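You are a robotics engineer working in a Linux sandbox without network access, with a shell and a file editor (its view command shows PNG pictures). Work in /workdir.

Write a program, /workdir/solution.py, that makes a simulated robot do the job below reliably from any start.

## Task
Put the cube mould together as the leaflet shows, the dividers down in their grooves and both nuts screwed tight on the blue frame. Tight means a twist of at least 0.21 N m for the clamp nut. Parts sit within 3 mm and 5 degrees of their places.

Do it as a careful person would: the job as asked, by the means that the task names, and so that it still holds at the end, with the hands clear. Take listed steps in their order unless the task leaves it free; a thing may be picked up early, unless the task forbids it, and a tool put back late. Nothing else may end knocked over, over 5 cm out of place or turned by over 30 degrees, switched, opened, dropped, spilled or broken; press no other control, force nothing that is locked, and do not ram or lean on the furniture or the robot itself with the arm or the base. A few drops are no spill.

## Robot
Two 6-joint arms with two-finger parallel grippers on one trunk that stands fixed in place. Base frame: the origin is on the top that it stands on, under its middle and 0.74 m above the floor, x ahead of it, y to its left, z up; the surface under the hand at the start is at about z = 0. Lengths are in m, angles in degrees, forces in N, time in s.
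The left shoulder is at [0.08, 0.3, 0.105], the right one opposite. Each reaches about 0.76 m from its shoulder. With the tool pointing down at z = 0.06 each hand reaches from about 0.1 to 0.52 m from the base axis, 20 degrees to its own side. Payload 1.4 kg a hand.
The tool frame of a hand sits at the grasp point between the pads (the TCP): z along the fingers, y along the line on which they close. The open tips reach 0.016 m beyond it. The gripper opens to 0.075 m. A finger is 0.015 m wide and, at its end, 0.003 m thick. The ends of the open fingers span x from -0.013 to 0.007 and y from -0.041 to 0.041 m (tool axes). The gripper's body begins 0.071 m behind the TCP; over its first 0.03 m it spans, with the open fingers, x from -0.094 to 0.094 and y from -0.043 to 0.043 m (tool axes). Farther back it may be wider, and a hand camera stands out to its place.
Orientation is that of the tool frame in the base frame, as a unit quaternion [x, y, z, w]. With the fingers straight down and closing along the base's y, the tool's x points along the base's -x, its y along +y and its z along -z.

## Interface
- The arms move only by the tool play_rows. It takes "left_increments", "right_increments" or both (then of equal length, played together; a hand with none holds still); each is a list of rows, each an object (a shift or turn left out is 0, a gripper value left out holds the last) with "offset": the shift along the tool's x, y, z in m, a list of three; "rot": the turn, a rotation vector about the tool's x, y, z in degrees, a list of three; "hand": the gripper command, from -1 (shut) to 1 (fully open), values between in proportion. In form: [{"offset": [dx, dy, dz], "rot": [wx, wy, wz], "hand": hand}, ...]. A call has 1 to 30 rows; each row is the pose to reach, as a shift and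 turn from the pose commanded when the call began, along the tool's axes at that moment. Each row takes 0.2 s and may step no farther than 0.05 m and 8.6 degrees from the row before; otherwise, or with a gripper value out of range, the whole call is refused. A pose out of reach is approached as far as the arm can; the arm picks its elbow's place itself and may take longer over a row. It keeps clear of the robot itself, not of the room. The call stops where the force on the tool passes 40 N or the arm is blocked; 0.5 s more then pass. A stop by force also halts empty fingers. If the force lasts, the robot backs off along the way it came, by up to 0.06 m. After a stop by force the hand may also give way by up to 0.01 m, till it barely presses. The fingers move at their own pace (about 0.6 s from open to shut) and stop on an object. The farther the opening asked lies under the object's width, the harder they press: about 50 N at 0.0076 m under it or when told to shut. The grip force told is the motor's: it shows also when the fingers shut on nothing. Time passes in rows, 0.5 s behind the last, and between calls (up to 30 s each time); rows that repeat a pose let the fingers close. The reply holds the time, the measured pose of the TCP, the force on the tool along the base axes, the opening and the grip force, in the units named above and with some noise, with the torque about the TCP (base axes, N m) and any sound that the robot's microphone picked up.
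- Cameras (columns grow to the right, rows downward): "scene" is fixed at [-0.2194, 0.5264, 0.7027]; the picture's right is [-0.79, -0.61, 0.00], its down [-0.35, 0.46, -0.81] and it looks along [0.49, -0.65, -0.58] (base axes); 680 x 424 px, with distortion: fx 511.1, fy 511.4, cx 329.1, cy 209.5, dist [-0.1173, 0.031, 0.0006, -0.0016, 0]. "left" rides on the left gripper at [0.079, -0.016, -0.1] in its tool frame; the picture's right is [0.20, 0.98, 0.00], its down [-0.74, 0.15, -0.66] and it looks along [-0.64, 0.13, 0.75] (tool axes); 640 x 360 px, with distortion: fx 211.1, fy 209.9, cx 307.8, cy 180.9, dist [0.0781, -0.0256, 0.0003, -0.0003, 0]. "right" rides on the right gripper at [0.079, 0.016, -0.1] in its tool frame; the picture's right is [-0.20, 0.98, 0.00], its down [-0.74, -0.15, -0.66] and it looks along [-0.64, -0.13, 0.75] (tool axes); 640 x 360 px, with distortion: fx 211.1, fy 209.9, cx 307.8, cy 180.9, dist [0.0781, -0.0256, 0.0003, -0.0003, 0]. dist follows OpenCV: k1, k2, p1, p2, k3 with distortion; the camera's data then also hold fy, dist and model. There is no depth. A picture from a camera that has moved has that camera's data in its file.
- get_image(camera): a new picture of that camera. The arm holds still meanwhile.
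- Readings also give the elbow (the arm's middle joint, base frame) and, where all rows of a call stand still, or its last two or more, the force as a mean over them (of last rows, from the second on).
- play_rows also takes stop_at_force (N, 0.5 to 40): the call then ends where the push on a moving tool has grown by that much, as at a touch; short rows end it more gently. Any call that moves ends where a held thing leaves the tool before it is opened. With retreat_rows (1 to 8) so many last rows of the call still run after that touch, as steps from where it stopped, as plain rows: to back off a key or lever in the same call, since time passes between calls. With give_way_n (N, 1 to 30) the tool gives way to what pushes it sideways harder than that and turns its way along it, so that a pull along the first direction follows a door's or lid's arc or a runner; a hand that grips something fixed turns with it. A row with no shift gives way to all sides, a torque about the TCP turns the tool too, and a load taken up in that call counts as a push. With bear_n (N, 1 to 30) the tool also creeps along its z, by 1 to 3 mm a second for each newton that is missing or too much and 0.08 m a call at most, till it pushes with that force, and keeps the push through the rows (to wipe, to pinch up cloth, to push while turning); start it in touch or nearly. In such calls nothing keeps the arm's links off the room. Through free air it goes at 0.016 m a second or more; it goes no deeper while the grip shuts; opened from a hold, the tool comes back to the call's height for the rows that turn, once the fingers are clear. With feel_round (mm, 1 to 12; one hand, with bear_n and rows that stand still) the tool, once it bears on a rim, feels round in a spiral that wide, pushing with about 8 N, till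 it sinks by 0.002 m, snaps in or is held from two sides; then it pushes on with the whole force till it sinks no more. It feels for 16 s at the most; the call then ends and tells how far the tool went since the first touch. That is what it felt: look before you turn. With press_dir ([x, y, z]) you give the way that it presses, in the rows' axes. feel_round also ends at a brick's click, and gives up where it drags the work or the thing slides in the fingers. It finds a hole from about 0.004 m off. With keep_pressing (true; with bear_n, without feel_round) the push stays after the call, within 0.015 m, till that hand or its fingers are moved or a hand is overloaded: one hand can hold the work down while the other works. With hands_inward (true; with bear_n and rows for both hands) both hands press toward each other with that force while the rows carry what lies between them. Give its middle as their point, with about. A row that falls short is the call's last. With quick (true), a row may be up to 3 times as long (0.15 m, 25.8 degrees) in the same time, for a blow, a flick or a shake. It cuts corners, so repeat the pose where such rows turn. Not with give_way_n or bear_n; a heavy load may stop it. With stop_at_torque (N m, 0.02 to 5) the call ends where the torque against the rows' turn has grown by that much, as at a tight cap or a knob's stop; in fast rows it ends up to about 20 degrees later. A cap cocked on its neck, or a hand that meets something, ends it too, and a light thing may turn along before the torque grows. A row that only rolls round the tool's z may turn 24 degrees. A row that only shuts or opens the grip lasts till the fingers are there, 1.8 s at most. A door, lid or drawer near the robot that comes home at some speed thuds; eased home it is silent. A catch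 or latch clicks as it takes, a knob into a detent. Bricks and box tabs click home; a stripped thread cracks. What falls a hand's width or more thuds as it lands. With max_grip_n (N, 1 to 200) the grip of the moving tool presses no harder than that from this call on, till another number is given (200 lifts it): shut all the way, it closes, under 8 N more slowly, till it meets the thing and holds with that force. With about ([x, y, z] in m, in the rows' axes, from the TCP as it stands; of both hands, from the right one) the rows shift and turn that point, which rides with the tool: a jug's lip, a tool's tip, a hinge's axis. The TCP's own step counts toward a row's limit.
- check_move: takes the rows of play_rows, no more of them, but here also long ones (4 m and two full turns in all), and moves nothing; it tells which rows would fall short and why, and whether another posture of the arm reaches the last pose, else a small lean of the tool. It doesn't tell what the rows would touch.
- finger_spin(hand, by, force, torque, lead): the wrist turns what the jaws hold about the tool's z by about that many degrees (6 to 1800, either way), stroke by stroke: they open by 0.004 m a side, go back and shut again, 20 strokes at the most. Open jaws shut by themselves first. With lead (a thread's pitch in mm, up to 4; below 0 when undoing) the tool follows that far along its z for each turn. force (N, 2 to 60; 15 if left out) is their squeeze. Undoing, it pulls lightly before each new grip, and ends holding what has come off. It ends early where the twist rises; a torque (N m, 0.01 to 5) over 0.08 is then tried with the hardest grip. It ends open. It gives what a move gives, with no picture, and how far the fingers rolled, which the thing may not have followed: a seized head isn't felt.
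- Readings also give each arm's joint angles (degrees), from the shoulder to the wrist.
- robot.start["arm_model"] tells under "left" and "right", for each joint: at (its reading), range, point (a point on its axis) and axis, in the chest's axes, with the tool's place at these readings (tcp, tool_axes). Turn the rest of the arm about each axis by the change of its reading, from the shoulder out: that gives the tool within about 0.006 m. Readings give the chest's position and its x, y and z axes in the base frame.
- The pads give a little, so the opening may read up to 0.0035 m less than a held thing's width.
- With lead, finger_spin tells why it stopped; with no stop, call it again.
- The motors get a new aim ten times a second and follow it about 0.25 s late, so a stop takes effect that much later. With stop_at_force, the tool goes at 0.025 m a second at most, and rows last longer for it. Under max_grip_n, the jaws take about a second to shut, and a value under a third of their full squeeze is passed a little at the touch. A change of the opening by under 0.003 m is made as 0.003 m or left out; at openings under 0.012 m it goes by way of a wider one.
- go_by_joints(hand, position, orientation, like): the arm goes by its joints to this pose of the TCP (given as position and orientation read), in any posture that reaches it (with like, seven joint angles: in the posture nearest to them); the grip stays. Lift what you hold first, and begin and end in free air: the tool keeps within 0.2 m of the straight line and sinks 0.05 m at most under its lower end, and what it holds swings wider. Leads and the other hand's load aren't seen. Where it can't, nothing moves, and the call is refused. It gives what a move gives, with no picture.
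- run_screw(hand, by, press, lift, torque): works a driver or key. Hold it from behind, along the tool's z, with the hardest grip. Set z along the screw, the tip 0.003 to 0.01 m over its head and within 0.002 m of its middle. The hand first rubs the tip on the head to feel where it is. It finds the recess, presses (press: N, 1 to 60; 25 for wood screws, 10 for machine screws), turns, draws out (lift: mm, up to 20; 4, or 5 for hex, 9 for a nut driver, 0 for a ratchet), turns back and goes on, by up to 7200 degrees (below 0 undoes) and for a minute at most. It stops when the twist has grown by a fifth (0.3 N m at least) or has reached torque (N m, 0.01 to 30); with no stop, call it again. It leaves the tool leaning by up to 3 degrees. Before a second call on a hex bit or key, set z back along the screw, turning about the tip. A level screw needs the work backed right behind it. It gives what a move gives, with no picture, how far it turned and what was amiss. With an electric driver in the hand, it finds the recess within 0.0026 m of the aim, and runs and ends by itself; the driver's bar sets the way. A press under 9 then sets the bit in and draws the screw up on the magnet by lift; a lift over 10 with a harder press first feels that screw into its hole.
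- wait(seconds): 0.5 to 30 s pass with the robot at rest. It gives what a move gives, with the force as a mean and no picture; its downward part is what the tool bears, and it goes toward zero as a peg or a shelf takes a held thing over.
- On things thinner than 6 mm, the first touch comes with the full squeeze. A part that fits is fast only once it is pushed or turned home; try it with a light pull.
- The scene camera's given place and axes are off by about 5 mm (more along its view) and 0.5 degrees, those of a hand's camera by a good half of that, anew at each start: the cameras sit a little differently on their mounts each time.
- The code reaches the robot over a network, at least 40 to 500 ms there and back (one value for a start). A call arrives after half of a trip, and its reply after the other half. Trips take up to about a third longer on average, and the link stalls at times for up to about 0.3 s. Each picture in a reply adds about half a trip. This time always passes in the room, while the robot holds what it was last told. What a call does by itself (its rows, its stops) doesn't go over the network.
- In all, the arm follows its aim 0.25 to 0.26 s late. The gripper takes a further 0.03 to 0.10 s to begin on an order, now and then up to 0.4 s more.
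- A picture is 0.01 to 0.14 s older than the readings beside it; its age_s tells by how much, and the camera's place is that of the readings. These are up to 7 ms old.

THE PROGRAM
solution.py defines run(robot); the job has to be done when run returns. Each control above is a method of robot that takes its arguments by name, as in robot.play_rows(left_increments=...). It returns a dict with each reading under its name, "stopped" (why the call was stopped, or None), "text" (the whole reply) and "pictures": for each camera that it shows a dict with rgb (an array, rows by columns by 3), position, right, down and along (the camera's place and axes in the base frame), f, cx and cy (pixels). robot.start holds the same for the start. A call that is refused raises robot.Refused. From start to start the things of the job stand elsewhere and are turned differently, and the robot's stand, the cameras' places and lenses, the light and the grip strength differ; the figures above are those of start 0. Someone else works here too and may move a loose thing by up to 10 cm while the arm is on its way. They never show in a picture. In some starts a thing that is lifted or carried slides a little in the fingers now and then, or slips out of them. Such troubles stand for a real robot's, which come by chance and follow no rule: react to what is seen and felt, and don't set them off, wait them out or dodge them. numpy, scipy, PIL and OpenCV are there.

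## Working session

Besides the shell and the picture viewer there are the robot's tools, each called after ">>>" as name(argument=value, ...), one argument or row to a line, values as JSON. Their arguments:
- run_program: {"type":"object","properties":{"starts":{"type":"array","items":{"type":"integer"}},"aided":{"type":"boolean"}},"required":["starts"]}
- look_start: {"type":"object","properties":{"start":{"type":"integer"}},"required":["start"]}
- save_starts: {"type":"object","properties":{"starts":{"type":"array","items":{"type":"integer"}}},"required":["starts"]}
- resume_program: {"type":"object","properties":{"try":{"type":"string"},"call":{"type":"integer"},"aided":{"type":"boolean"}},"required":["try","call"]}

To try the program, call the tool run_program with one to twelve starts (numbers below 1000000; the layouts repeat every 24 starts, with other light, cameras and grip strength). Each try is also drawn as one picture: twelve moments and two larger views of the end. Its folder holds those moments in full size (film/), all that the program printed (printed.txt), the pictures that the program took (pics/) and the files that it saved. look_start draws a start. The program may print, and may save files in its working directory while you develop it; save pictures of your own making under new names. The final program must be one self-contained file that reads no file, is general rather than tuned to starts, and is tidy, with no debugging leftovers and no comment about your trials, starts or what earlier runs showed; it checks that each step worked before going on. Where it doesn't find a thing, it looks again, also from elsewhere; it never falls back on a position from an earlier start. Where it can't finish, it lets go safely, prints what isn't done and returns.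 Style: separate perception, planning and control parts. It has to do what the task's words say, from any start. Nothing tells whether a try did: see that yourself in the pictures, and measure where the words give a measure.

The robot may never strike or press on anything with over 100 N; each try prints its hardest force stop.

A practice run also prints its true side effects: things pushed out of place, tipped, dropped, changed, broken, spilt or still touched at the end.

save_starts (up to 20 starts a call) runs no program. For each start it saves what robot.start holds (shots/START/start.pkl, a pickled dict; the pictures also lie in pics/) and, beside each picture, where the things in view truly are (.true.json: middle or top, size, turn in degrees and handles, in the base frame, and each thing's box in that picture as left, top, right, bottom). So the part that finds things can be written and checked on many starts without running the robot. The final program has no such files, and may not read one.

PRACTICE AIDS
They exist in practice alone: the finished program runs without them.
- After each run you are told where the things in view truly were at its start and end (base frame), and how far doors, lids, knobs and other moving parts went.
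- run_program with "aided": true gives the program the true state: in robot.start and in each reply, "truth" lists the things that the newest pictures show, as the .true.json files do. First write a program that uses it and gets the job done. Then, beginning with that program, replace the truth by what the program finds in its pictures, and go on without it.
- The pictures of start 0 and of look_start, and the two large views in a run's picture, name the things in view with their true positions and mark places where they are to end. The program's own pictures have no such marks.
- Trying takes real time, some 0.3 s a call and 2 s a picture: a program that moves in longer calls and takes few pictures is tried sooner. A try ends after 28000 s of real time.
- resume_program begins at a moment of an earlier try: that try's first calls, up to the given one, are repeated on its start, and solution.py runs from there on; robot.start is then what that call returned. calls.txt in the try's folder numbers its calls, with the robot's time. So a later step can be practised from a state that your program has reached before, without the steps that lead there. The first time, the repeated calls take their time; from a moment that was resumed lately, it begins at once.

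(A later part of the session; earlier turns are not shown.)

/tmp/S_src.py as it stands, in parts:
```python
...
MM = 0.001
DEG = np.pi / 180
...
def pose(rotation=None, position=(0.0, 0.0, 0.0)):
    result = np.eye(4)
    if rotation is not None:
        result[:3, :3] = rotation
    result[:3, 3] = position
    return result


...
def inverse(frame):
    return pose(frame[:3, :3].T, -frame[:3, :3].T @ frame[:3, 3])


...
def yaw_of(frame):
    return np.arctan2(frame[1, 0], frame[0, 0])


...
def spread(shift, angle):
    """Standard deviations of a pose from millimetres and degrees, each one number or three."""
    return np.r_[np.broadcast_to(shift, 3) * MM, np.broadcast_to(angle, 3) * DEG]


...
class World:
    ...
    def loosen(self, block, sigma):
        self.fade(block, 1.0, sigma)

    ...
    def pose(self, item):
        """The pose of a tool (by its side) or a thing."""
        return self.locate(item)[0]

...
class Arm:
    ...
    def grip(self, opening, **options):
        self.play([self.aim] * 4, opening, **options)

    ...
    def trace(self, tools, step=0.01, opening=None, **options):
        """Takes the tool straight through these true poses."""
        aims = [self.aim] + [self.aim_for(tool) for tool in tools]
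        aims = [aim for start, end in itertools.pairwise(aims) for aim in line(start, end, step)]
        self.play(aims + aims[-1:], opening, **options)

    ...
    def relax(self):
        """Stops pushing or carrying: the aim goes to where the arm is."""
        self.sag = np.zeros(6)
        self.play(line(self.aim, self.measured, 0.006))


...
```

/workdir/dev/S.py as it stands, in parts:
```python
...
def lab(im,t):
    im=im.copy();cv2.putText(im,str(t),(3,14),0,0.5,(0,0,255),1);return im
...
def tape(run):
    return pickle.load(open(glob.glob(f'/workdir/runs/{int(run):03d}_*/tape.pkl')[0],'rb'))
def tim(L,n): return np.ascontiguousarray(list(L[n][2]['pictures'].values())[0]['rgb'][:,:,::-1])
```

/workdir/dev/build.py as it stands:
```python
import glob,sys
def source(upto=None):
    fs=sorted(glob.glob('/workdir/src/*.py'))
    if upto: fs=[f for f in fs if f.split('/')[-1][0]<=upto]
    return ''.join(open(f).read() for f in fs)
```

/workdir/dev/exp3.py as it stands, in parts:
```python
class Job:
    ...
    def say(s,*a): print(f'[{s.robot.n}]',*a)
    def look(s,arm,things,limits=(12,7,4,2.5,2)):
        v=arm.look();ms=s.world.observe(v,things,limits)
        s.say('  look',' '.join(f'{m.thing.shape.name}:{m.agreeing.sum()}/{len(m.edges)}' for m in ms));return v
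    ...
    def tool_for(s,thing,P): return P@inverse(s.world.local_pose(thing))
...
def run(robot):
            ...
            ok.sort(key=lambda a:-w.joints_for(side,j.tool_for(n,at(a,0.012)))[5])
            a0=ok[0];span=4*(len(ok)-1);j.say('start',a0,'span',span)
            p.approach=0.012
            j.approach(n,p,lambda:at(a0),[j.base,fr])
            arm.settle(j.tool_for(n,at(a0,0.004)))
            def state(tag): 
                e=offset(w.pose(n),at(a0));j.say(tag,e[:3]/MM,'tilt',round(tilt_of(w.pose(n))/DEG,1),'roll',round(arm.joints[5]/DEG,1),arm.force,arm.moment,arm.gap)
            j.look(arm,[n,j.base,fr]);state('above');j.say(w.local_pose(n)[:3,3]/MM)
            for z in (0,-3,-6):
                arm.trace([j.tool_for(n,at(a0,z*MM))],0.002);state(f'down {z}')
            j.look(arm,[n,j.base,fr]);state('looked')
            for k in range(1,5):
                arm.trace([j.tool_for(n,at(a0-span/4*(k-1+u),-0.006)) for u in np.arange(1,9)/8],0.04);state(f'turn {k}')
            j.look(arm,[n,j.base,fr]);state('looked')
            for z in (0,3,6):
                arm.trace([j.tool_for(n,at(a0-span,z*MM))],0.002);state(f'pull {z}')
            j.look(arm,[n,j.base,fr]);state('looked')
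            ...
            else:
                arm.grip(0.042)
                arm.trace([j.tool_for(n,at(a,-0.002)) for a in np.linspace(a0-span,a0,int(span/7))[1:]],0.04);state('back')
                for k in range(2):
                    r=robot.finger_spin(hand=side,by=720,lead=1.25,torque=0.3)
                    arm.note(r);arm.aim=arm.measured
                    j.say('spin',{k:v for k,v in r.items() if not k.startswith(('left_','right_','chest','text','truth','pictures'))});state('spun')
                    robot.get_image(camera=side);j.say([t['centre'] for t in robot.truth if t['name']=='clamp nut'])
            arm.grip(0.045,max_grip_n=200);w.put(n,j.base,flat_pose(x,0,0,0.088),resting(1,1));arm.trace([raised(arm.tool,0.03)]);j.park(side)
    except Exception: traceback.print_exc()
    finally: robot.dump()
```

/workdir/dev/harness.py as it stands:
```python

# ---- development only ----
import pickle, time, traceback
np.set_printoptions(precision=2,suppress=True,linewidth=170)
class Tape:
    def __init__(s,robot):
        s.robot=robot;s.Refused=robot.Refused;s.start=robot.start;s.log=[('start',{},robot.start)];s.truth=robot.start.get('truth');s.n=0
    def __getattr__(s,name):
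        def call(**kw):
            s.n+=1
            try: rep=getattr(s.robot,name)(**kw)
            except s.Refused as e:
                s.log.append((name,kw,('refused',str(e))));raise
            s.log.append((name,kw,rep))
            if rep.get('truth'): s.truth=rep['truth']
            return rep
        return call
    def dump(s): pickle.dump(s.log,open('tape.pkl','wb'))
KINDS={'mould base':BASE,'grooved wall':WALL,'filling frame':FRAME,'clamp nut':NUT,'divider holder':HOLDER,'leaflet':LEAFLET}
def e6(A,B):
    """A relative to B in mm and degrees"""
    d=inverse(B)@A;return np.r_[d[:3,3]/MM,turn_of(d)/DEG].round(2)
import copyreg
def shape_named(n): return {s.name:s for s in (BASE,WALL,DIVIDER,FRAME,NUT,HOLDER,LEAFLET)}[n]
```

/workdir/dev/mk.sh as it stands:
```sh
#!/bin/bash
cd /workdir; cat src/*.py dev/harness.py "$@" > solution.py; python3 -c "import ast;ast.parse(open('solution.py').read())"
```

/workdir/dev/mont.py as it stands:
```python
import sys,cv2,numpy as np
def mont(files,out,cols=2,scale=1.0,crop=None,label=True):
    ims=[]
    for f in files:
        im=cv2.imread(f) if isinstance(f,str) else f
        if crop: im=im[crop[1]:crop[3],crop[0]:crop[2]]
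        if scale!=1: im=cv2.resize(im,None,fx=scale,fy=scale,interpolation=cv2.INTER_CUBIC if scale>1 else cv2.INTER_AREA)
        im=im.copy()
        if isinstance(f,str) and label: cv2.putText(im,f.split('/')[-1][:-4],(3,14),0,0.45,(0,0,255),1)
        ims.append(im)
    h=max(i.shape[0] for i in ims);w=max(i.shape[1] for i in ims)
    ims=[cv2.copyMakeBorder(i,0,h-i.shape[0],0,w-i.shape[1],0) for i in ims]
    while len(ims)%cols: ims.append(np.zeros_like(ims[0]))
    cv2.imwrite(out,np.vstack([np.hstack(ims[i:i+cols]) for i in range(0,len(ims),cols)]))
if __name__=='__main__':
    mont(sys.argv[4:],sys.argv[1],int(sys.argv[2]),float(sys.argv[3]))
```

```bash
cd /workdir; head -40 runs/011*/printed.txt | cut -c1-250; cat > /tmp/a.py <<'E'
exec(open('/workdir/dev/S.py').read())
L=tape(11)
ims=[lab(tim(L,n),n) for n in range(len(L)) if L[n][0]=='get_image' and (15<n<42 or n>60)]
mont([cv2.resize(i[60:260,160:460],None,fx=1.3,fy=1.3) for i in ims],'/workdir/pics/m.png',4)
print([n for n in range(len(L)) if L[n][0]=='get_image' and (15<n<42 or n>60)])
print(L[80][2]['text'])
E
python3 /tmp/a.py
```

```text
[2]   look base:79/91
[4]   look base:97/97
[6]   look base:102/102
[8]   look base:110/112
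[8] right zero [ 0.17  0.25  0.06  0.41 -0.84 -0.55]
[8] pick nut right 0 0.0
[11]   look nut:40/42
[17]   shut 0.0288 [ 0.16 -0.11  1.51 -0.02  0.2  -0.13] [1.4 1.2 1. ]
[18]   lifted 0.0288 sag [ 0.3  -0.05  2.59] [ 0.28 -0.37  0.09] [-0.5 -0.5 -1.6] [ 0.03 -0.02  0.02]
[18] start -120 span 240
[20]   look nut:23/23 base:84/119 frame:123/142
[20]   in hand [ 0.68  0.06 -0.43] [ 0.03  0.09 -0.01]
[23]   look nut:23/23 base:84/119 frame:124/144
[23] above [-0.14 -0.12  4.86] tilt 0.6 roll 109.9 [ 0.9 -0.4  0.1] [-0.04  0.02  0.02] 0.0288
[23] [-2.46  0.05 17.91]
[24] down 0 [-0.84 -0.3   1.  ] tilt 0.4 roll 109.9 [ 1.5 -0.9  0.1] [0.   0.01 0.03] 0.0288
[25] down -3 [-0.78 -0.17  0.8 ] tilt 0.2 roll 109.6 [0.8 1.1 3.1] [ 0.02  0.09 -0.02] 0.0288
[26] down -6 [-0.59 -0.37  0.67] tilt 0.1 roll 109.4 [1.3 0.3 5. ] [0.02 0.09 0.01] 0.0288
[27]   look nut:21/23 base:84/119 frame:122/146
[27] looked [-0.81 -0.43  0.78] tilt 0.2 roll 109.6 [1.3 0.3 5. ] [0.02 0.09 0.01] 0.0288
[28] turn 1 [-0.55 -1.4  -6.41] tilt 0.8 roll 51.4 [-2.1 -1.5 -2.4] [ 0.04 -0.02  0.04] 0.0288
[29] turn 2 [-0.81 -1.04 -5.85] tilt 0.4 roll -1.0 [ 0.3 -0.9 -0.8] [ 0.05 -0.01  0.03] 0.0288
[30] turn 3 [ 0.19 -0.36 -5.69] tilt 0.3 roll -53.2 [ 1.7  1.4 -0.3] [ 0.02 -0.01  0.02] 0.0288
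[31] turn 4 [ 0.44 -0.91 -5.58] tilt 0.3 roll -112.6 [-2.1 -0.4 -2.7] [-0.01 -0.08  0.01] 0.0288
[32]   look nut:23/23 base:22/23 frame:74/77
[32] looked [ 0.71  1.69 -3.95] tilt 0.7 roll -112.8 [-2.1 -0.4 -2.7] [-0.01 -0.08  0.01] 0.0288
[33] pull 0 [ 0.58  1.25 -1.44] tilt 0.6 roll -112.6 [-1.4  0.1 -2.1] [ 0.01 -0.07  0.  ] 0.0288
[34] pull 3 [0.27 0.09 1.49] tilt 0.5 roll -112.5 [-0.5  1.1 -0.7] [ 0.   -0.07  0.01] 0.0288
[35] pull 6 [-1.21 -0.34  3.63] tilt 0.2 roll -112.4 [ 0.3  0.9 -1.2] [ 0.03 -0.03 -0.03] 0.0288
[36]   look nut:21/23 base:22/22 frame:76/79
[36] looked [-1.37  0.17  4.04] tilt 0.2 roll -112.4 [ 0.3  0.9 -1.2] [ 0.03 -0.03 -0.03] 0.0288
[36] not engaged
[40]   look base:113/113
[42]   look base:85/89
[44]   look base:92/92
[46]   look base:91/93
[46] left zero [-0.74  0.78 -0.38  1.59  3.45 -3.95]
[46] pick nut left 0 0.0
[49]   look nut:42/42
[54]   shut 0.0288 [ 0.25 -0.42  1.28  0.31  0.06  0.07] [-0.3  0.2  0.3]
[20, 23, 27, 32, 36, 40, 62, 66, 71, 75, 81, 83]
clock: 713.9
left_position: [0.3091, 0.0545, 0.0993]
left_orientation: [0.987, 0.158, -0.007, 0.025]
left_ft_force: [-1.3, 0.8, -1.3]
left_mean force: [-0.78, 0.66, -0.27]
left_moment: [-0.01, 0.01, 0.02]
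left_finger_gap: 0.0749
left_finger_force: 0.0
left_joint angles: [50.3, 11.3, 0.0, 97.8, 68.7, 87.9, -111.4]
left_elbow: [0.1061, 0.2451, 0.364]
right_position: [0.1093, -0.4934, 0.1859]
right_orientation: [0.611, 0.791, -0.024, 0.039]
right_ft_force: [-0.7, 0.0, 0.1]
right_mean force: [0.14, 0.12, 0.02]
right_moment: [-0.01, -0.03, -0.01]
right_finger_gap: 0.0749
right_finger_force: 0.1
right_joint angles: [-76.1, -9.2, 0.0, 98.4, 85.7, 89.4, -0.6]
right_elbow: [0.055, -0.2779, 0.3661]
chest position: [-0.0, -0.0001, 0.1051]
chest axes: [[1.0, 0.0, 0.0], [0.0, 1.0, 0.0], [0.0, 0.0, 1.0]]
fingers rolled: 247.0
strokes: 5
```

View /workdir/pics/m.png

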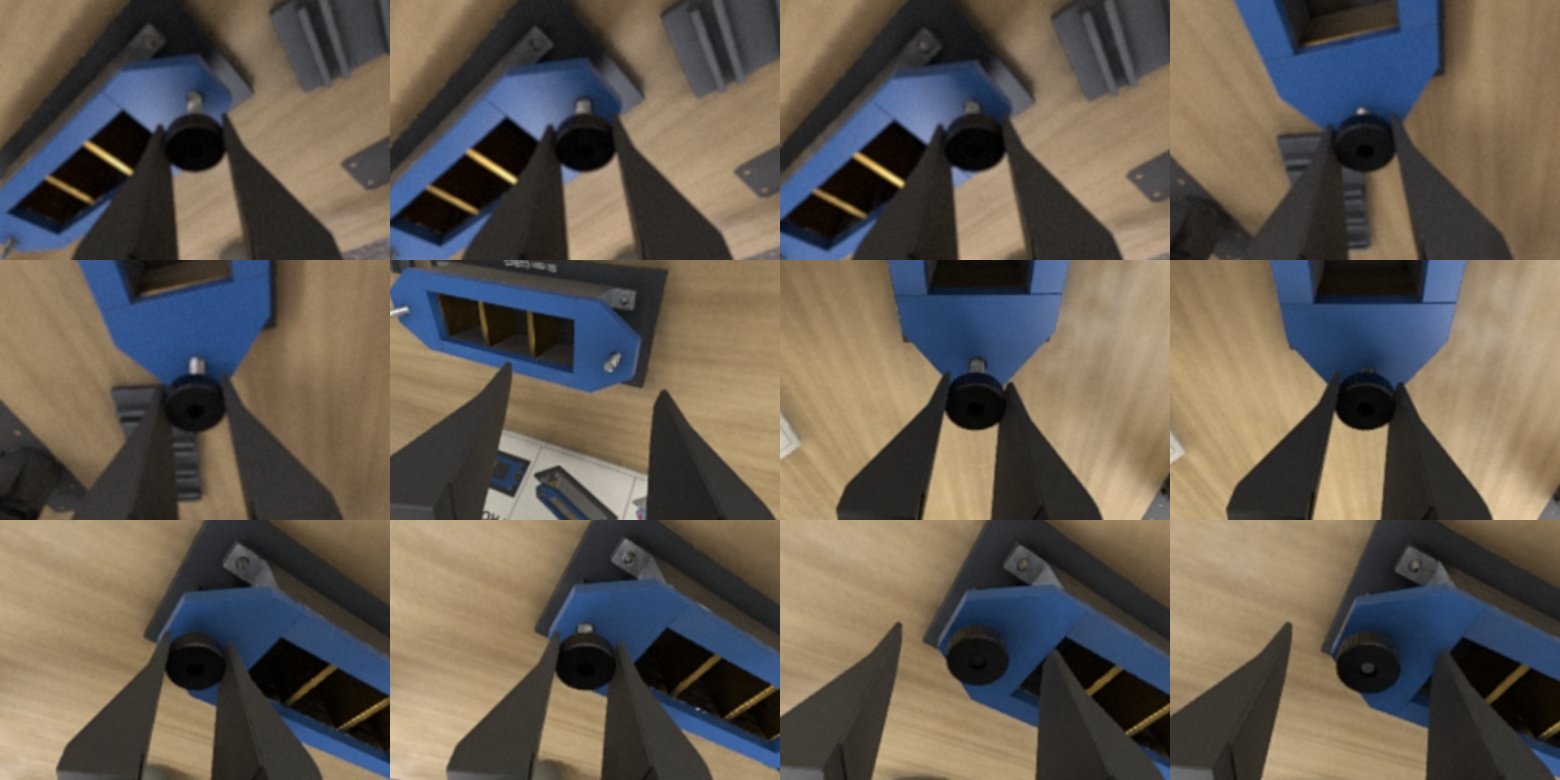

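```bash
cd /workdir && python3 - <<'E'
s=open('dev/exp3.py').read()
a=s.index("            for z in (0,-3,-6):");b=s.index("            arm.grip(0.045,max_grip_n=200)")
s=s[:a]+'''            for z in (-6,-10,-13,-16,-19):
                arm.trace([j.tool_for(n,at(a0,z*MM))],0.002);state(f'down {z}')
            j.look(arm,[n,j.base,fr]);state('looked')
            for k in range(1,5):
                arm.trace([j.tool_for(n,at(a0-span/4*(k-1+u),-0.018)) for u in np.arange(1,9)/8],0.04);state(f'turn {k}')
            j.look(arm,[n,j.base,fr]);state('looked')
            if side=='right':
              for z in (-12,-8,-4):
                arm.trace([j.tool_for(n,at(a0-span,z*MM))],0.002);state(f'pull {z}')
            z=-0.014
            arm.trace([j.tool_for(n,at(a0-span,z))],0.002);state('rest')
            for k in range(14):
                arm.grip(0.042)
                arm.trace([j.tool_for(n,at(a,z)) for a in np.linspace(a0-span,a0,int(span/7))[1:]],0.04)
                arm.grip(0,max_grip_n=15);state('shut')
                try: arm.trace([j.tool_for(n,at(a,z)) for a in np.linspace(a0,a0-span,int(span/7))[1:]],0.04,stop_at_torque=0.15);state('forth')
                except Trouble as e:
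                    j.say(e,robot.log[-1][2]['text'].split('\\n')[-2:]);state('stopped');break
                w.loosen(n,spread((1,.1,1.5),(.2,1,.2)));j.look(arm,[n,j.base,fr]);state('looked')
                j.say([t['centre'] for t in robot.truth if t['name']=='clamp nut'])
                z-=0.0008
            arm.grip(0.042);state('opened');j.say('aim-measured',e6(arm.aim,arm.measured));arm.aim=arm.measured
            here=yaw_of(inverse(w.pose(j.base))@w.pose(n))/DEG;here=a0-(a0-here)%360
            z=max(z,-0.0195);mid=a0-span/4
            arm.trace([j.tool_for(n,at(a,z)) for a in np.linspace(here,mid,30)[1:]],0.04)
            arm.grip(0,max_grip_n=200);state('shut hard')
            for k in range(1,40):
                arm.trace([j.tool_for(n,at(mid-3*k,z))],0.04);state(f'tighten {3*k}')
                if abs(arm.moment[2])>(0.45 if side=='right' else 0.8): break
            r=robot.wait(seconds=1);j.say(r['text'].replace('\\n','; ')[:700])
            arm.relax();state('relaxed')
'''+s[b:]
open('dev/exp3.py','w').write(s)
E
dev/mk.sh dev/exp3.py
```

```text
(no output)
```

>>> resume_program(
  try="009_start7",
  call=259,
  aided=true,
)

```text
start 7: the program ran to its end; ended at 1016 s after 239 calls; force stops 0; side effects: none; picture: runs/012_start7/film.png
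truly, at the start (base frame, m): mould base middle [0.304, -0.065, 0.047], turned -95.0 degrees; grooved wall middle [0.232, 0.256, 0.025], turned 85.0 degrees; grooved wall middle [0.44, 0.267, 0.025], turned -4.0 degrees; mould divider middle [0.232, -0.255, 0.035], turned -103.0 degrees; mould divider middle [0.222, -0.298, 0.035], turned -103.0 degrees; mould divider middle [0.212, -0.341, 0.035], turned -103.0 degrees; mould divider middle [0.202, -0.384, 0.035], turned -103.0 degrees; filling frame middle [0.374, -0.45, 0.006], turned -92.0 degrees; clamp nut middle [0.409, -0.094, 0.008], turned 112.0 degrees; clamp nut middle [0.091, 0.116, 0.008], turned 162.0 degrees; divider holder middle [0.217, -0.32, 0.011], turned -103.0 degrees; leaflet middle [0.601, -0.037, 0.133], turned -93.0 degrees
truly, at the end (base frame, m): mould base middle [0.304, -0.066, 0.047], turned -95.0 degrees; grooved wall middle [0.271, -0.062, 0.037], turned 85.0 degrees; grooved wall middle [0.337, -0.068, 0.037], turned -95.0 degrees; mould divider middle [0.306, -0.037, 0.037], turned -95.0 degrees; mould divider middle [0.301, -0.093, 0.037], turned -95.0 degrees; mould divider middle [0.295, -0.149, 0.037], turned -95.0 degrees; filling frame middle [0.304, -0.066, 0.068], turned 85.0 degrees; clamp nut middle [0.293, -0.185, 0.084], turned 35.0 degrees; clamp nut middle [0.314, 0.054, 0.085], turned 126.0 degrees; divider holder middle [0.217, -0.32, 0.011], turned -103.0 degrees
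2 -0.03  0.02] 0.0
[218] tighten 69 [ 14.52  -1.02 -16.73] tilt 2.9 roll -7.1 [ 3.5 -1.   3.3] [0.07 0.03 0.02] 0.0
[219] tighten 72 [ 14.35  -1.27 -16.43] tilt 2.8 roll -9.9 [2.5 0.9 1.6] [-0.05 -0.02 -0.01] 0.0
[220] tighten 75 [ 14.56  -1.63 -16.4 ] tilt 2.7 roll -12.2 [ 3.9 -1.   1.8] [0.05 0.05 0.03] 0.0
[221] tighten 78 [ 14.67  -1.99 -16.37] tilt 2.7 roll -14.9 [ 4.3 -1.   1.8] [0.04 0.06 0.  ] 0.0
[222] tighten 81 [ 14.91  -2.29 -16.44] tilt 2.7 roll -17.7 [3.5 0.1 1.8] [0.01 0.05 0.01] 0.0
[223] tighten 84 [ 15.19  -2.56 -16.5 ] tilt 3.0 roll -20.3 [ 3.7 -0.7  1.5] [ 0.04  0.08 -0.02] 0.0
[224] tighten 87 [ 15.16  -2.9  -16.51] tilt 3.0 roll -22.9 [ 5.1 -0.4  1.2] [0.02 0.04 0.01] 0.0
[225] tighten 90 [ 15.31  -3.33 -16.47] tilt 2.9 roll -25.6 [ 4.  -1.1  1.3] [0.09 0.07 0.02] 0.0
[226] tighten 93 [ 15.61  -4.01 -16.27] tilt 3.0 roll -28.2 [ 6.8 -2.7  3.8] [0.08 0.07 0.01] 0.0
[227] tighten 96 [ 15.67  -4.09 -16.38] tilt 2.8 roll -30.8 [ 3.5 -0.7  1.4] [ 0.   -0.01  0.02] 0.0
[228] tighten 99 [ 15.85  -4.41 -16.33] tilt 3.0 roll -33.7 [ 3.5 -0.4  1.2] [ 0.02  0.02 -0.04] 0.0
[229] tighten 102 [ 15.87  -4.59 -16.55] tilt 2.9 roll -36.0 [ 4.6 -0.5  1.7] [0.02 0.04 0.02] 0.0
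[230] tighten 105 [ 15.71  -5.01 -15.94] tilt 3.0 roll -38.7 [ 5.5 -4.3  1.3] [0.05 0.   0.03] 0.0
[231] tighten 108 [ 15.96  -5.64 -16.34] tilt 3.2 roll -41.5 [ 4.7 -1.7  1.8] [0.09 0.07 0.  ] 0.0
[232] tighten 111 [ 16.03  -5.79 -16.49] tilt 3.4 roll -44.2 [ 2.4  1.8 -0.2] [0.04 0.01 0.03] 0.0
[233] tighten 114 [ 16.24  -6.12 -16.55] tilt 3.2 roll -47.1 [2.6 0.4 0.9] [ 0.03 -0.04  0.02] 0.0
[234] tighten 117 [ 16.51  -6.69 -16.24] tilt 3.6 roll -49.6 [ 5.  -1.7  0.6] [0.07 0.08 0.  ] 0.0
[235] clock: 1003.8; left_position: [0.3208, 0.0369, 0.0914]; left_orientation: [0.762, 0.645, -0.02, 0.046]; left_ft_force: [3.9, -0.7, 1.0]; left_mean force: [4.4, -1.18, 0.88]; left_moment: [0.03, 0.05, 0.0]; left_finger_gap: 0.0; left_finger_force: 37.8; left_joint angles: [49.4, 23.0, 0.0, 83.9, 67.7, 87.7, -50.0]; left_elbow: [0.14, 0.2071, 0.3481]; right_position: [0.1125, -0.4934, 0.1809]; right_orientation: [0.607, 0.793, -0.025, 0.035]; right_ft_force: [0.3, 0.3, 0.2]; right_mean force: [-0.12, 0.01, -0.09]; right_moment: [0.0, -0.01, -0.04]; right_finger_gap: 0.0749; right_finger_force: 0.1; right_joint angles: [-74.9, -9.1, 0.0, 99.5, 84.7, 89.8, 0.0]; right_elbow: [0.054, -0.2792, 0.3
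[236] relaxed [ 17.31  -8.16 -15.46] tilt 3.8 roll -49.8 [ 1.4 -0.6 -1.5] [-0.01  0.02  0.01] 0.0
```

```bash
cd /workdir; grep -v "  look \|zero" runs/012*/printed.txt | cut -c1-330
```

```text
[8] pick nut right 0 0.0
[17]   shut 0.0288 [-1.13  0.67  0.69  0.02 -0.04  0.03] [-0.9 -0.7 -0.2]
[18]   lifted 0.0288 sag [-0.49 -0.04  1.68] [ 0.19 -0.28  0.19] [1.6 0.5 0.7] [0.01 0.01 0.02]
[18] start -116 span 244
[20]   in hand [-0.03  0.08 -0.46] [-0.07  0.25 -0.01]
[24] above [0.   0.54 4.19] tilt 0.1 roll 114.0 [ 1.7 -0.6 -0.5] [0.02 0.03 0.02] 0.0288
[24] [-1.67  0.14 18.69]
[25] down -6 [-0.52 -0.06  0.99] tilt 0.5 roll 113.9 [0.5 0.3 5.6] [-0.03  0.06 -0.02] 0.0288
[26] down -10 [ 0.87 -0.59 -3.52] tilt 1.3 roll 113.7 [ 0.6 -0.3  1.4] [-0.05  0.03 -0.01] 0.0288
[27] down -13 [  1.37  -0.91 -11.49] tilt 1.0 roll 113.8 [0.  0.5 0.9] [-0.24  0.22 -0.07] 0.0288
[28] down -16 [  1.62  -1.13 -11.59] tilt 1.1 roll 113.8 [1.  2.1 4. ] [-0.22  0.25  0.  ] 0.0288
[29] down -19 [  1.47  -0.89 -11.8 ] tilt 1.3 roll 113.8 [0.9 0.7 4.8] [-0.19  0.22 -0.04] 0.0288
[30] looked [  1.93  -0.72 -11.5 ] tilt 1.3 roll 113.6 [0.9 0.7 4.8] [-0.19  0.22 -0.04] 0.0288
[31] turn 1 [  0.87  -2.07 -12.59] tilt 1.6 roll 54.5 [ 0.9 -0.5  4.1] [-0.12  0.41  0.04] 0.0288
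[32] turn 2 [  0.33  -1.61 -13.05] tilt 1.5 roll 1.0 [-1.6  0.2  2.4] [-0.12 -0.04  0.05] 0.0288
[33] turn 3 [  0.96  -0.76 -13.63] tilt 1.3 roll -53.3 [1.9 1.8 4. ] [-0.39  0.21  0.06] 0.0288
[34] turn 4 [  1.92   0.02 -13.11] tilt 1.0 roll -112.6 [ 0.1 -0.7  2.4] [-0.02  0.02 -0.02] 0.0288
[35] looked [  1.18   2.44 -12.59] tilt 1.2 roll -112.5 [ 0.1 -0.7  2.4] [-0.02  0.02 -0.02] 0.0288
[36] pull -12 [  1.51   1.37 -12.69] tilt 1.2 roll -112.4 [-1.3  1.4 -1.6] [ 0.   -0.02  0.02] 0.0288
[37] pull -8 [  0.94   1.03 -12.59] tilt 1.0 roll -112.4 [-1.4  1.2 -5.3] [0.05 0.01 0.02] 0.0288
[38] pull -4 [  0.35   1.03 -12.41] tilt 0.3 roll -112.7 [-0.9  0.3 -8.8] [ 0.13 -0.21  0.  ] 0.0288
[39] rest [  1.48   1.66 -12.44] tilt 0.5 roll -112.5 [1.7 0.5 1.6] [ 0.   -0.04  0.01] 0.0288
[43] shut [  0.3   -0.45 -13.44] tilt 0.7 roll 114.1 [-1.  -0.1 -0.6] [ 0.12 -0.08  0.  ] 0.0292
[45] forth [  0.52  -1.05 -13.88] tilt 0.6 roll -112.5 [1.2 0.2 0. ] [-0.07  0.16  0.03] 0.0292
[46] looked [  1.02   2.44 -12.7 ] tilt 0.7 roll -112.5 [1.2 0.2 0. ] [-0.07  0.16  0.03] 0.0292
[46] [[0.293, -0.185, 0.088]]
[50] shut [  0.92  -0.6  -14.13] tilt 0.5 roll 114.1 [-0.7  0.5  0.1] [ 0.    0.01 -0.02] 0.0292
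[52] forth [  1.07  -0.08 -15.43] tilt 0.4 roll -112.2 [ 0.7 -0.1 -0.6] [ 0.04 -0.08  0.06] 0.0292
[53] looked [  0.88   2.42 -13.64] tilt 0.4 roll -112.0 [ 0.7 -0.1 -0.6] [ 0.04 -0.08  0.06] 0.0292
[53] [[0.293, -0.185, 0.087]]
[57] shut [  1.04  -0.5  -14.53] tilt 0.5 roll 113.5 [-0.3  0.7  0. ] [-0.02  0.01 -0.01] 0.0295
[59] forth [  0.73  -0.45 -15.67] tilt 0.8 roll -111.7 [ 2.9 -0.8  1.4] [-0.03  0.08  0.07] 0.0295
[60] looked [  0.86   2.29 -14.39] tilt 1.0 roll -111.8 [ 2.9 -0.8  1.4] [-0.03  0.08  0.07] 0.0295
[60] [[0.293, -0.185, 0.086]]
[64] shut [  0.56  -0.22 -16.06] tilt 0.6 roll 112.6 [-0.1  0.3 -0.3] [ 0.   -0.02  0.01] 0.0292
[66] forth [  0.5   -1.25 -16.21] tilt 0.5 roll -110.8 [ 0.7 -0.8  0.8] [ 0.03 -0.06  0.01] 0.0292
[67] looked [  0.89   2.11 -15.39] tilt 0.9 roll -110.9 [ 0.7 -0.8  0.8] [ 0.03 -0.06  0.01] 0.0292
[67] [[0.293, -0.185, 0.085]]
[71] shut [  0.31   0.42 -15.6 ] tilt 0.6 roll 112.0 [0.6 0.5 1.4] [-0.06  0.08  0.  ] 0.0292
[73] forth [  0.66  -0.51 -15.67] tilt 0.7 roll -109.8 [-0.2 -0.1  1.2] [ 0.05 -0.04  0.05] 0.0292
[74] looked [  0.57   2.75 -15.52] tilt 0.7 roll -109.9 [-0.2 -0.1  1.2] [ 0.05 -0.04  0.05] 0.0292
[74] [[0.293, -0.185, 0.084]]
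[78] shut [  0.42  -0.24 -15.44] tilt 0.6 roll 111.7 [0.2 0.3 0.6] [-0.08  0.06  0.03] 0.0284
[79] the right arm was stopped: stopped in row 30 (right hand): the held thing left the tool; the commanded pose is now the measured one ['chest axes: [[1.0, 0.0, 0.0], [0.0, 1.0, 0.0], [0.0, 0.0, 1.0]]', 'stopped in row 30 (right hand): the held thing left the tool; the commanded pose is now the measured one']
[79] stopped [  5.02 -13.34 -16.36] tilt 3.8 roll -80.0 [-0.2 -0.2  0. ] [-0.01  0.01  0.01] 0.0
[80] opened [  4.67 -11.68 -16.23] tilt 3.4 roll -80.2 [ 0.3 -0.7  0.5] [ 0.    0.02 -0.01] 0.0425
[80] aim-measured [-1.58 -0.38  0.16 -0.09 -0.35 -0.  ]
[82] shut hard [  2.27  12.06 -16.29] tilt 3.4 roll 52.6 [0.1 3.6 3.5] [-0.07  0.02 -0.02] 0.0
[83] tighten 3 [  1.95  11.8  -16.33] tilt 3.2 roll 50.3 [-1.5  1.2  2.1] [ 0.02 -0.04  0.02] 0.0
[84] tighten 6 [  1.88  11.74 -16.33] tilt 3.2 roll 47.6 [-1.7  3.2  1.9] [-0.08 -0.04  0.03] 0.0
[85] tighten 9 [  1.85  11.74 -16.36] tilt 3.3 roll 45.2 [-2.   2.3  1.4] [-0.05  0.02  0.03] 0.0
[86] tighten 12 [  1.78  11.65 -16.36] tilt 3.2 roll 42.2 [-1.4  2.7  1.3] [-0.05 -0.04  0.04] 0.0
[87] tighten 15 [  1.85  11.89 -16.49] tilt 3.4 roll 39.5 [-2.1  2.4  1.9] [-0.05  0.02  0.03] 0.0
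[88] tighten 18 [  1.52  11.64 -16.58] tilt 3.2 roll 37.0 [-4.2  0.9  1.3] [-0.1  -0.01  0.06] 0.0
[89] tighten 21 [  1.96  12.13 -16.5 ] tilt 3.3 roll 34.5 [-1.6  2.3  2.3] [-0.09  0.01  0.03] 0.0
[90] tighten 24 [  1.85  12.16 -16.54] tilt 3.5 roll 32.0 [-2.5  3.5  2.1] [-0.11 -0.05  0.04] 0.0
[91] tighten 27 [  1.99  12.55 -16.68] tilt 3.1 roll 29.3 [-1.7  0.5  2.7] [-0.01 -0.01  0.04] 0.0
[92] tighten 30 [  1.85  12.64 -16.61] tilt 3.2 roll 26.8 [-1.5  2.3  0.8] [-0.1  -0.01  0.01] 0.0
[93] tighten 33 [  2.08  12.83 -16.75] tilt 3.4 roll 24.4 [-1.5  2.4  2.3] [-0.1   0.    0.05] 0.0
[94] tighten 36 [  2.15  13.02 -16.7 ] tilt 3.6 roll 21.8 [-1.1  2.7  2.6] [-0.13 -0.03 -0.01] 0.0
[95] tighten 39 [  2.1   13.16 -16.54] tilt 3.3 roll 18.8 [-0.8  2.6  1.9] [-0.03 -0.02  0.01] 0.0
[96] tighten 42 [  2.27  13.48 -16.52] tilt 3.7 roll 16.5 [-1.5  2.9  2.2] [-0.14 -0.01  0.  ] 0.0
[97] tighten 45 [  2.46  13.84 -16.4 ] tilt 3.6 roll 13.9 [1.8 4.1 3. ] [-0.01  0.09  0.08] 0.0
[98] tighten 48 [  2.5   14.02 -16.5 ] tilt 3.5 roll 11.6 [-1.3  2.1  2.8] [-0.03  0.    0.02] 0.0
[99] tighten 51 [  2.36  14.21 -16.5 ] tilt 3.5 roll 9.0 [-0.9  3.2  1.6] [ 0.02 -0.02  0.01] 0.0
[100] tighten 54 [  2.94  14.79 -16.54] tilt 3.7 roll 6.4 [1.6 3.  3.4] [0.02 0.08 0.03] 0.0
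[101] tighten 57 [  2.86  14.8  -16.63] tilt 3.7 roll 4.0 [-0.9  2.6  2.4] [-0.05 -0.01  0.02] 0.0
[102] tighten 60 [  2.79  14.74 -16.42] tilt 3.6 roll 1.3 [0.5 2.9 1.9] [-0.03  0.05  0.02] 0.0
[103] tighten 63 [  3.26  15.53 -16.44] tilt 3.7 roll -1.4 [1.7 3.9 3.4] [0.   0.07 0.04] 0.0
[104] tighten 66 [  2.74  15.01 -16.51] tilt 3.6 roll -3.7 [-3.2  2.1  0.5] [-0.04 -0.01  0.  ] 0.0
[105] tighten 69 [  3.79  15.42 -16.55] tilt 3.8 roll -6.3 [0.1 2.7 2.1] [-0.01  0.02  0.04] 0.0
[106] tighten 72 [  4.13  15.78 -16.37] tilt 3.9 roll -8.9 [3.6 5.  3.5] [-0.11  0.03  0.04] 0.0
[107] tighten 75 [  3.84  15.78 -16.42] tilt 3.7 roll -11.2 [0.3 2.9 2.2] [0.01 0.   0.01] 0.0
[108] tighten 78 [  4.05  15.78 -16.43] tilt 3.9 roll -13.7 [-0.1  3.8  2.5] [-0.03  0.05 -0.03] 0.0
[109] tighten 81 [  4.36  15.99 -16.53] tilt 3.8 roll -16.4 [0.8 3.4 2.9] [-0.06  0.04  0.01] 0.0
[110] tighten 84 [  5.24  16.11 -16.66] tilt 4.1 roll -18.7 [0.8 3.9 2.8] [ 0.04  0.08 -0.04] 0.0
[111] tighten 87 [  5.5   16.11 -16.55] tilt 4.0 roll -21.3 [1.2 2.8 1.4] [0.09 0.03 0.  ] 0.0
[112] tighten 90 [  6.18  15.64 -16.43] tilt 3.9 roll -23.7 [1.3 3.6 2.1] [0.02 0.04 0.01] 0.0
[113] tighten 93 [  5.98  15.28 -16.49] tilt 4.2 roll -26.2 [-0.2  3.5 -0.8] [ 0.01  0.05 -0.01] 0.0
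[114] tighten 96 [  7.34  15.24 -16.4 ] tilt 4.1 roll -28.8 [1.7 4.4 1.8] [-0.02  0.06 -0.01] 0.0
[115] tighten 99 [  7.57  15.33 -16.57] tilt 4.1 roll -31.2 [1.3 3.3 1.5] [0.   0.02 0.  ] 0.0
[116] tighten 102 [  7.9   15.37 -16.52] tilt 4.2 roll -33.6 [2.  4.5 1.6] [-0.08  0.02  0.02] 0.0
[117] tighten 105 [  8.5   15.11 -16.43] tilt 4.7 roll -36.4 [0.5 3.3 1. ] [ 0.    0.02 -0.01] 0.0
[118] tighten 108 [  9.02  14.99 -16.72] tilt 4.5 roll -38.8 [1.9 2.1 1.4] [-0.03  0.07 -0.02] 0.0
[119] tighten 111 [  9.16  14.85 -16.69] tilt 4.4 roll -41.4 [1.5 3.9 1.8] [ 0.03  0.05 -0.01] 0.0
[120] tighten 114 [  9.47  14.83 -16.68] tilt 4.4 roll -44.3 [-1.4  2.3 -1. ] [-0.03 -0.07  0.03] 0.0
[121] tighten 117 [ 10.44  14.77 -16.81] tilt 4.6 roll -46.9 [1.8 3.3 1.6] [-0.04  0.02  0.  ] 0.0
[122] clock: 758.3; left_position: [0.1098, 0.4942, 0.1862]; left_orientation: [-0.61, 0.791, 0.026, 0.036]; left_ft_force: [0.4, -0.1, -0.6]; left_mean force: [-0.2, -0.01, -0.25]; left_moment: [-0.02, -0.03, -0.02]; left_finger_gap: 0.0749; left_finger_force: 0.0; left_joint angles: [-75.8, -9.0, 0.0, 98.1, 85.8, 89.8, -0.4]; 
[123] relaxed [ 11.71  16.64 -16.54] tilt 5.2 roll -46.9 [-0.8  0.4 -0.1] [-0.01 -0.03 -0.02] 0.0
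[134] pick nut left 0 0.0
[141]   shut 0.0288 [-0.41  0.11 -0.12 -0.02 -0.27 -0.15] [ 0.7 -0.4  1.1]
[142]   lifted 0.0288 sag [-0.29 -0.77  1.48] [-0.32 -0.04 -0.07] [-0.1 -0.6 -0.9] [-0.01  0.    0.01]
[142] start -152 span 240
[144]   in hand [ 0.1  -0.07  0.64] [0.03 0.57 0.01]
[147] above [-0.24  0.84  3.44] tilt 0.2 roll 114.9 [-1.3  0.   0.1] [0.   0.01 0.01] 0.0288
[147] [-2.06 -0.11 20.71]
[148] down -6 [-0.54  0.5  -5.59] tilt 0.2 roll 115.0 [ 1.5 -0.7  1. ] [0.   0.03 0.  ] 0.0288
[149] down -10 [  0.09   0.3  -10.57] tilt 0.4 roll 114.9 [ 1.6 -0.2 -0.3] [-0.03  0.01  0.01] 0.0288
[150] down -13 [  0.     0.51 -12.68] tilt 0.4 roll 115.0 [0.9 0.6 0.7] [-0.14 -0.25  0.02] 0.0288
[151] down -16 [ -0.18   0.22 -12.89] tilt 0.4 roll 115.0 [-0.8  0.1  2.3] [-0.06 -0.19  0.01] 0.0288
[152] down -19 [ -0.37  -0.02 -12.95] tilt 0.5 roll 115.0 [ 1.2 -0.8  4. ] [0.16 0.19 0.  ] 0.0288
[153] looked [ -0.23  -0.26 -12.07] tilt 0.6 roll 115.1 [ 1.2 -0.8  4. ] [0.16 0.19 0.  ] 0.0288
[154] turn 1 [ -1.36  -0.45 -12.51] tilt 0.6 roll 56.6 [-1.   0.8  1.5] [-0.05  0.04  0.07] 0.0288
[155] turn 2 [ -1.49   0.71 -12.78] tilt 0.5 roll 1.7 [-2.5  2.5 -0.4] [-0.14 -0.04  0.02] 0.0288
[156] turn 3 [ -0.35   1.34 -13.03] tilt 0.2 roll -53.1 [-0.6  0.   2.2] [-0.17 -0.17  0.08] 0.0288
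[157] turn 4 [  0.65   0.84 -13.76] tilt 0.7 roll -112.7 [ 0.6 -0.3  4.3] [0.13 0.01 0.05] 0.0288
[158] looked [  0.97   0.25 -12.79] tilt 0.2 roll -112.9 [ 0.6 -0.3  4.3] [0.13 0.01 0.05] 0.0288
[159] rest [  1.11   0.43 -12.53] tilt 0.3 roll -113.0 [ 1.1 -1.6  3.3] [0.27 0.19 0.06] 0.0288
[163] shut [  1.16   2.38 -15.77] tilt 0.4 roll 114.7 [ 1.  -0.4  0.6] [ 0.   -0.02  0.01] 0.0292
[165] forth [ -0.59   1.52 -16.46] tilt 0.9 roll -112.7 [ 1.8 -4.   1.4] [ 0.04 -0.02  0.07] 0.0292
[166] looked [ -0.69  -0.26 -14.9 ] tilt 1.2 roll -112.7 [ 1.8 -4.   1.4] [ 0.04 -0.02  0.07] 0.0292
[166] [[0.293, -0.185, 0.084], [0.314, 0.054, 0.088]]
[170] shut [  1.46   3.31 -16.39] tilt 0.4 roll 114.4 [-0.1  0.6  0. ] [ 0.06 -0.01  0.04] 0.0292
[172] forth [ -2.18  -0.18 -17.12] tilt 0.8 roll -112.9 [ 0.5 -0.8  1.3] [0.07 0.11 0.06] 0.0292
[173] looked [ -0.57  -0.37 -15.67] tilt 1.4 roll -112.6 [ 0.5 -0.8  1.3] [0.07 0.11 0.06] 0.0292
[173] [[0.293, -0.185, 0.084], [0.314, 0.054, 0.087]]
[177] shut [  1.14   2.8  -16.44] tilt 0.4 roll 113.8 [-0.4  1.9  0.4] [-0.03  0.01 -0.05] 0.0292
[179] forth [ -2.9   -0.32 -17.46] tilt 0.8 roll -111.9 [-1.6 -1.2  0.2] [-0.1  -0.08  0.01] 0.0292
[180] looked [ -1.29  -0.55 -17.36] tilt 0.7 roll -112.1 [-1.6 -1.2  0.2] [-0.1  -0.08  0.01] 0.0292
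[180] [[0.293, -0.185, 0.084], [0.314, 0.054, 0.086]]
[184] shut [  0.79   2.42 -18.73] tilt 0.4 roll 113.5 [ 1.4 -0.5  0.9] [0.01 0.1  0.01] 0.0284
[186] forth [ -2.87  -0.59 -18.51] tilt 0.8 roll -111.3 [ 0.1 -0.7  0.6] [-0.14 -0.02  0.07] 0.0281
[187] looked [ -0.61  -0.18 -16.54] tilt 1.6 roll -111.2 [ 0.1 -0.7  0.6] [-0.14 -0.02  0.07] 0.0281
[187] [[0.293, -0.185, 0.084], [0.314, 0.054, 0.085]]
[191] shut [  0.95   2.33 -16.82] tilt 0.2 roll 112.2 [1.2 0.2 1.8] [ 0.04  0.07 -0.01] 0.0256
[192] the left arm was stopped: stopped in row 5 (left hand): the held thing left the tool; the commanded pose is now the measured one ['chest axes: [[1.0, 0.0, 0.0], [0.0, 1.0, 0.0], [0.0, 0.0, 1.0]]', 'stopped in row 5 (left hand): the held thing left the tool; the commanded pose is now the measured one']
[192] stopped [  8.3    7.51 -16.55] tilt 2.3 roll 84.0 [-1.6  0.6 -0.4] [ 0.01 -0.06 -0.01] 0.0
[193] opened [  8.08   6.48 -17.2 ] tilt 2.0 roll 83.9 [0.3 0.4 1.2] [0.02 0.01 0.  ] 0.0421
[193] aim-measured [-0.8   0.38 -0.65 -0.21 -0.35  0.01]
[195] shut hard [ 10.41   0.53 -16.05] tilt 2.3 roll 54.0 [2.2 2.2 0.5] [-0.03  0.05 -0.02] 0.0
[196] tighten 3 [ 10.78   0.5  -16.69] tilt 2.3 roll 51.3 [-0.2  2.   0.5] [0.1  0.01 0.03] 0.0
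[197] tighten 6 [ 10.06   0.9  -16.76] tilt 2.0 roll 48.9 [ 0.   2.3 -0.9] [-0.04  0.02  0.03] 0.0
[198] tighten 9 [ 10.05   0.73 -16.63] tilt 2.2 roll 45.7 [-1.4  3.7 -1.6] [ 0.05 -0.05  0.05] 0.0
[199] tighten 12 [ 10.01   0.87 -16.47] tilt 2.2 roll 43.4 [1.2 2.2 0.6] [-0.03  0.    0.05] 0.0
[200] tighten 15 [ 10.84   0.92 -16.57] tilt 2.3 roll 40.2 [ 4.  -0.6  1. ] [0.08 0.   0.06] 0.0
[201] tighten 18 [ 10.56   1.24 -16.62] tilt 2.2 roll 37.9 [ 0.9  2.1 -0.1] [ 0.02 -0.04  0.  ] 0.0
[202] tighten 21 [ 10.63   1.63 -16.62] tilt 2.2 roll 35.2 [-2.1  2.8 -1.2] [ 0.   -0.06  0.01] 0.0
[203] tighten 24 [ 10.97   0.83 -16.68] tilt 2.1 roll 32.5 [2.6 0.8 1.1] [0.01 0.08 0.02] 0.0
[204] tighten 27 [ 11.42   0.84 -16.65] tilt 2.3 roll 29.9 [ 2.4 -0.4  1.9] [0.07 0.04 0.03] 0.0
[205] tighten 30 [ 11.72   1.2  -16.81] tilt 2.3 roll 26.9 [1.1 1.5 0.1] [0.   0.   0.01] 0.0
[206] tighten 33 [ 11.76   1.54 -16.87] tilt 2.3 roll 24.4 [-3.7  4.  -0.7] [-0.03 -0.07  0.07] 0.0
[207] tighten 36 [ 11.84   1.01 -16.37] tilt 2.5 roll 21.8 [3.5 1.  2.3] [-0.01  0.05  0.04] 0.0
[208] tighten 39 [ 11.81   1.19 -16.47] tilt 2.4 roll 19.1 [ 0.6  2.7 -1.3] [-0.02  0.01 -0.01] 0.0
[209] tighten 42 [ 12.42   1.2  -16.61] tilt 2.5 roll 16.5 [1.8 2.3 0.8] [-0.04  0.03 -0.02] 0.0
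[210] tighten 45 [ 12.59   1.41 -16.56] tilt 2.6 roll 13.9 [0.9 2.5 0.2] [ 0.05 -0.01  0.03] 0.0
[211] tighten 48 [ 12.95   1.1  -16.62] tilt 2.7 roll 11.4 [2.1 1.5 1.5] [ 0.    0.01 -0.01] 0.0
[212] tighten 51 [ 12.97   0.76 -16.38] tilt 2.5 roll 8.4 [-0.4  4.   0.1] [ 0.04  0.07 -0.02] 0.0
[213] tighten 54 [ 13.62   0.7  -16.26] tilt 2.9 roll 6.0 [ 2.9 -0.4  2.9] [0.06 0.03 0.03] 0.0
[214] tighten 57 [ 13.78   0.5  -16.51] tilt 2.7 roll 3.3 [3.5 0.3 2.5] [0.07 0.05 0.  ] 0.0
[215] tighten 60 [ 14.04   0.36 -16.41] tilt 2.7 roll 0.5 [ 3.8 -0.2  2.3] [0.07 0.06 0.03] 0.0
[216] tighten 63 [ 14.33  -0.04 -16.53] tilt 2.8 roll -1.8 [ 4.8 -1.8  2.7] [0.06 0.03 0.03] 0.0
[217] tighten 66 [ 14.06   0.08 -16.41] tilt 2.8 roll -4.4 [ 1.3  1.1 -0.3] [ 0.02 -0.03  0.02] 0.0
[218] tighten 69 [ 14.52  -1.02 -16.73] tilt 2.9 roll -7.1 [ 3.5 -1.   3.3] [0.07 0.03 0.02] 0.0
[219] tighten 72 [ 14.35  -1.27 -16.43] tilt 2.8 roll -9.9 [2.5 0.9 1.6] [-0.05 -0.02 -0.01] 0.0
[220] tighten 75 [ 14.56  -1.63 -16.4 ] tilt 2.7 roll -12.2 [ 3.9 -1.   1.8] [0.05 0.05 0.03] 0.0
[221] tighten 78 [ 14.67  -1.99 -16.37] tilt 2.7 roll -14.9 [ 4.3 -1.   1.8] [0.04 0.06 0.  ] 0.0
[222] tighten 81 [ 14.91  -2.29 -16.44] tilt 2.7 roll -17.7 [3.5 0.1 1.8] [0.01 0.05 0.01] 0.0
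[223] tighten 84 [ 15.19  -2.56 -16.5 ] tilt 3.0 roll -20.3 [ 3.7 -0.7  1.5] [ 0.04  0.08 -0.02] 0.0
[224] tighten 87 [ 15.16  -2.9  -16.51] tilt 3.0 roll -22.9 [ 5.1 -0.4  1.2] [0.02 0.04 0.01] 0.0
[225] tighten 90 [ 15.31  -3.33 -16.47] tilt 2.9 roll -25.6 [ 4.  -1.1  1.3] [0.09 0.07 0.02] 0.0
[226] tighten 93 [ 15.61  -4.01 -16.27] tilt 3.0 roll -28.2 [ 6.8 -2.7  3.8] [0.08 0.07 0.01] 0.0
[227] tighten 96 [ 15.67  -4.09 -16.38] tilt 2.8 roll -30.8 [ 3.5 -0.7  1.4] [ 0.   -0.01  0.02] 0.0
[228] tighten 99 [ 15.85  -4.41 -16.33] tilt 3.0 roll -33.7 [ 3.5 -0.4  1.2] [ 0.02  0.02 -0.04] 0.0
[229] tighten 102 [ 15.87  -4.59 -16.55] tilt 2.9 roll -36.0 [ 4.6 -0.5  1.7] [0.02 0.04 0.02] 0.0
[230] tighten 105 [ 15.71  -5.01 -15.94] tilt 3.0 roll -38.7 [ 5.5 -4.3  1.3] [0.05 0.   0.03] 0.0
[231] tighten 108 [ 15.96  -5.64 -16.34] tilt 3.2 roll -41.5 [ 4.7 -1.7  1.8] [0.09 0.07 0.  ] 0.0
[232] tighten 111 [ 16.03  -5.79 -16.49] tilt 3.4 roll -44.2 [ 2.4  1.8 -0.2] [0.04 0.01 0.03] 0.0
[233] tighten 114 [ 16.24  -6.12 -16.55] tilt 3.2 roll -47.1 [2.6 0.4 0.9] [ 0.03 -0.04  0.02] 0.0
[234] tighten 117 [ 16.51  -6.69 -16.24] tilt 3.6 roll -49.6 [ 5.  -1.7  0.6] [0.07 0.08 0.  ] 0.0
[235] clock: 1003.8; left_position: [0.3208, 0.0369, 0.0914]; left_orientation: [0.762, 0.645, -0.02, 0.046]; left_ft_force: [3.9, -0.7, 1.0]; left_mean force: [4.4, -1.18, 0.88]; left_moment: [0.03, 0.05, 0.0]; left_finger_gap: 0.0; left_finger_force: 37.8; left_joint angles: [49.4, 23.0, 0.0, 83.9, 67.7, 87.7, -50.0]; left_elb
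[236] relaxed [ 17.31  -8.16 -15.46] tilt 3.8 roll -49.8 [ 1.4 -0.6 -1.5] [-0.01  0.02  0.01] 0.0
```

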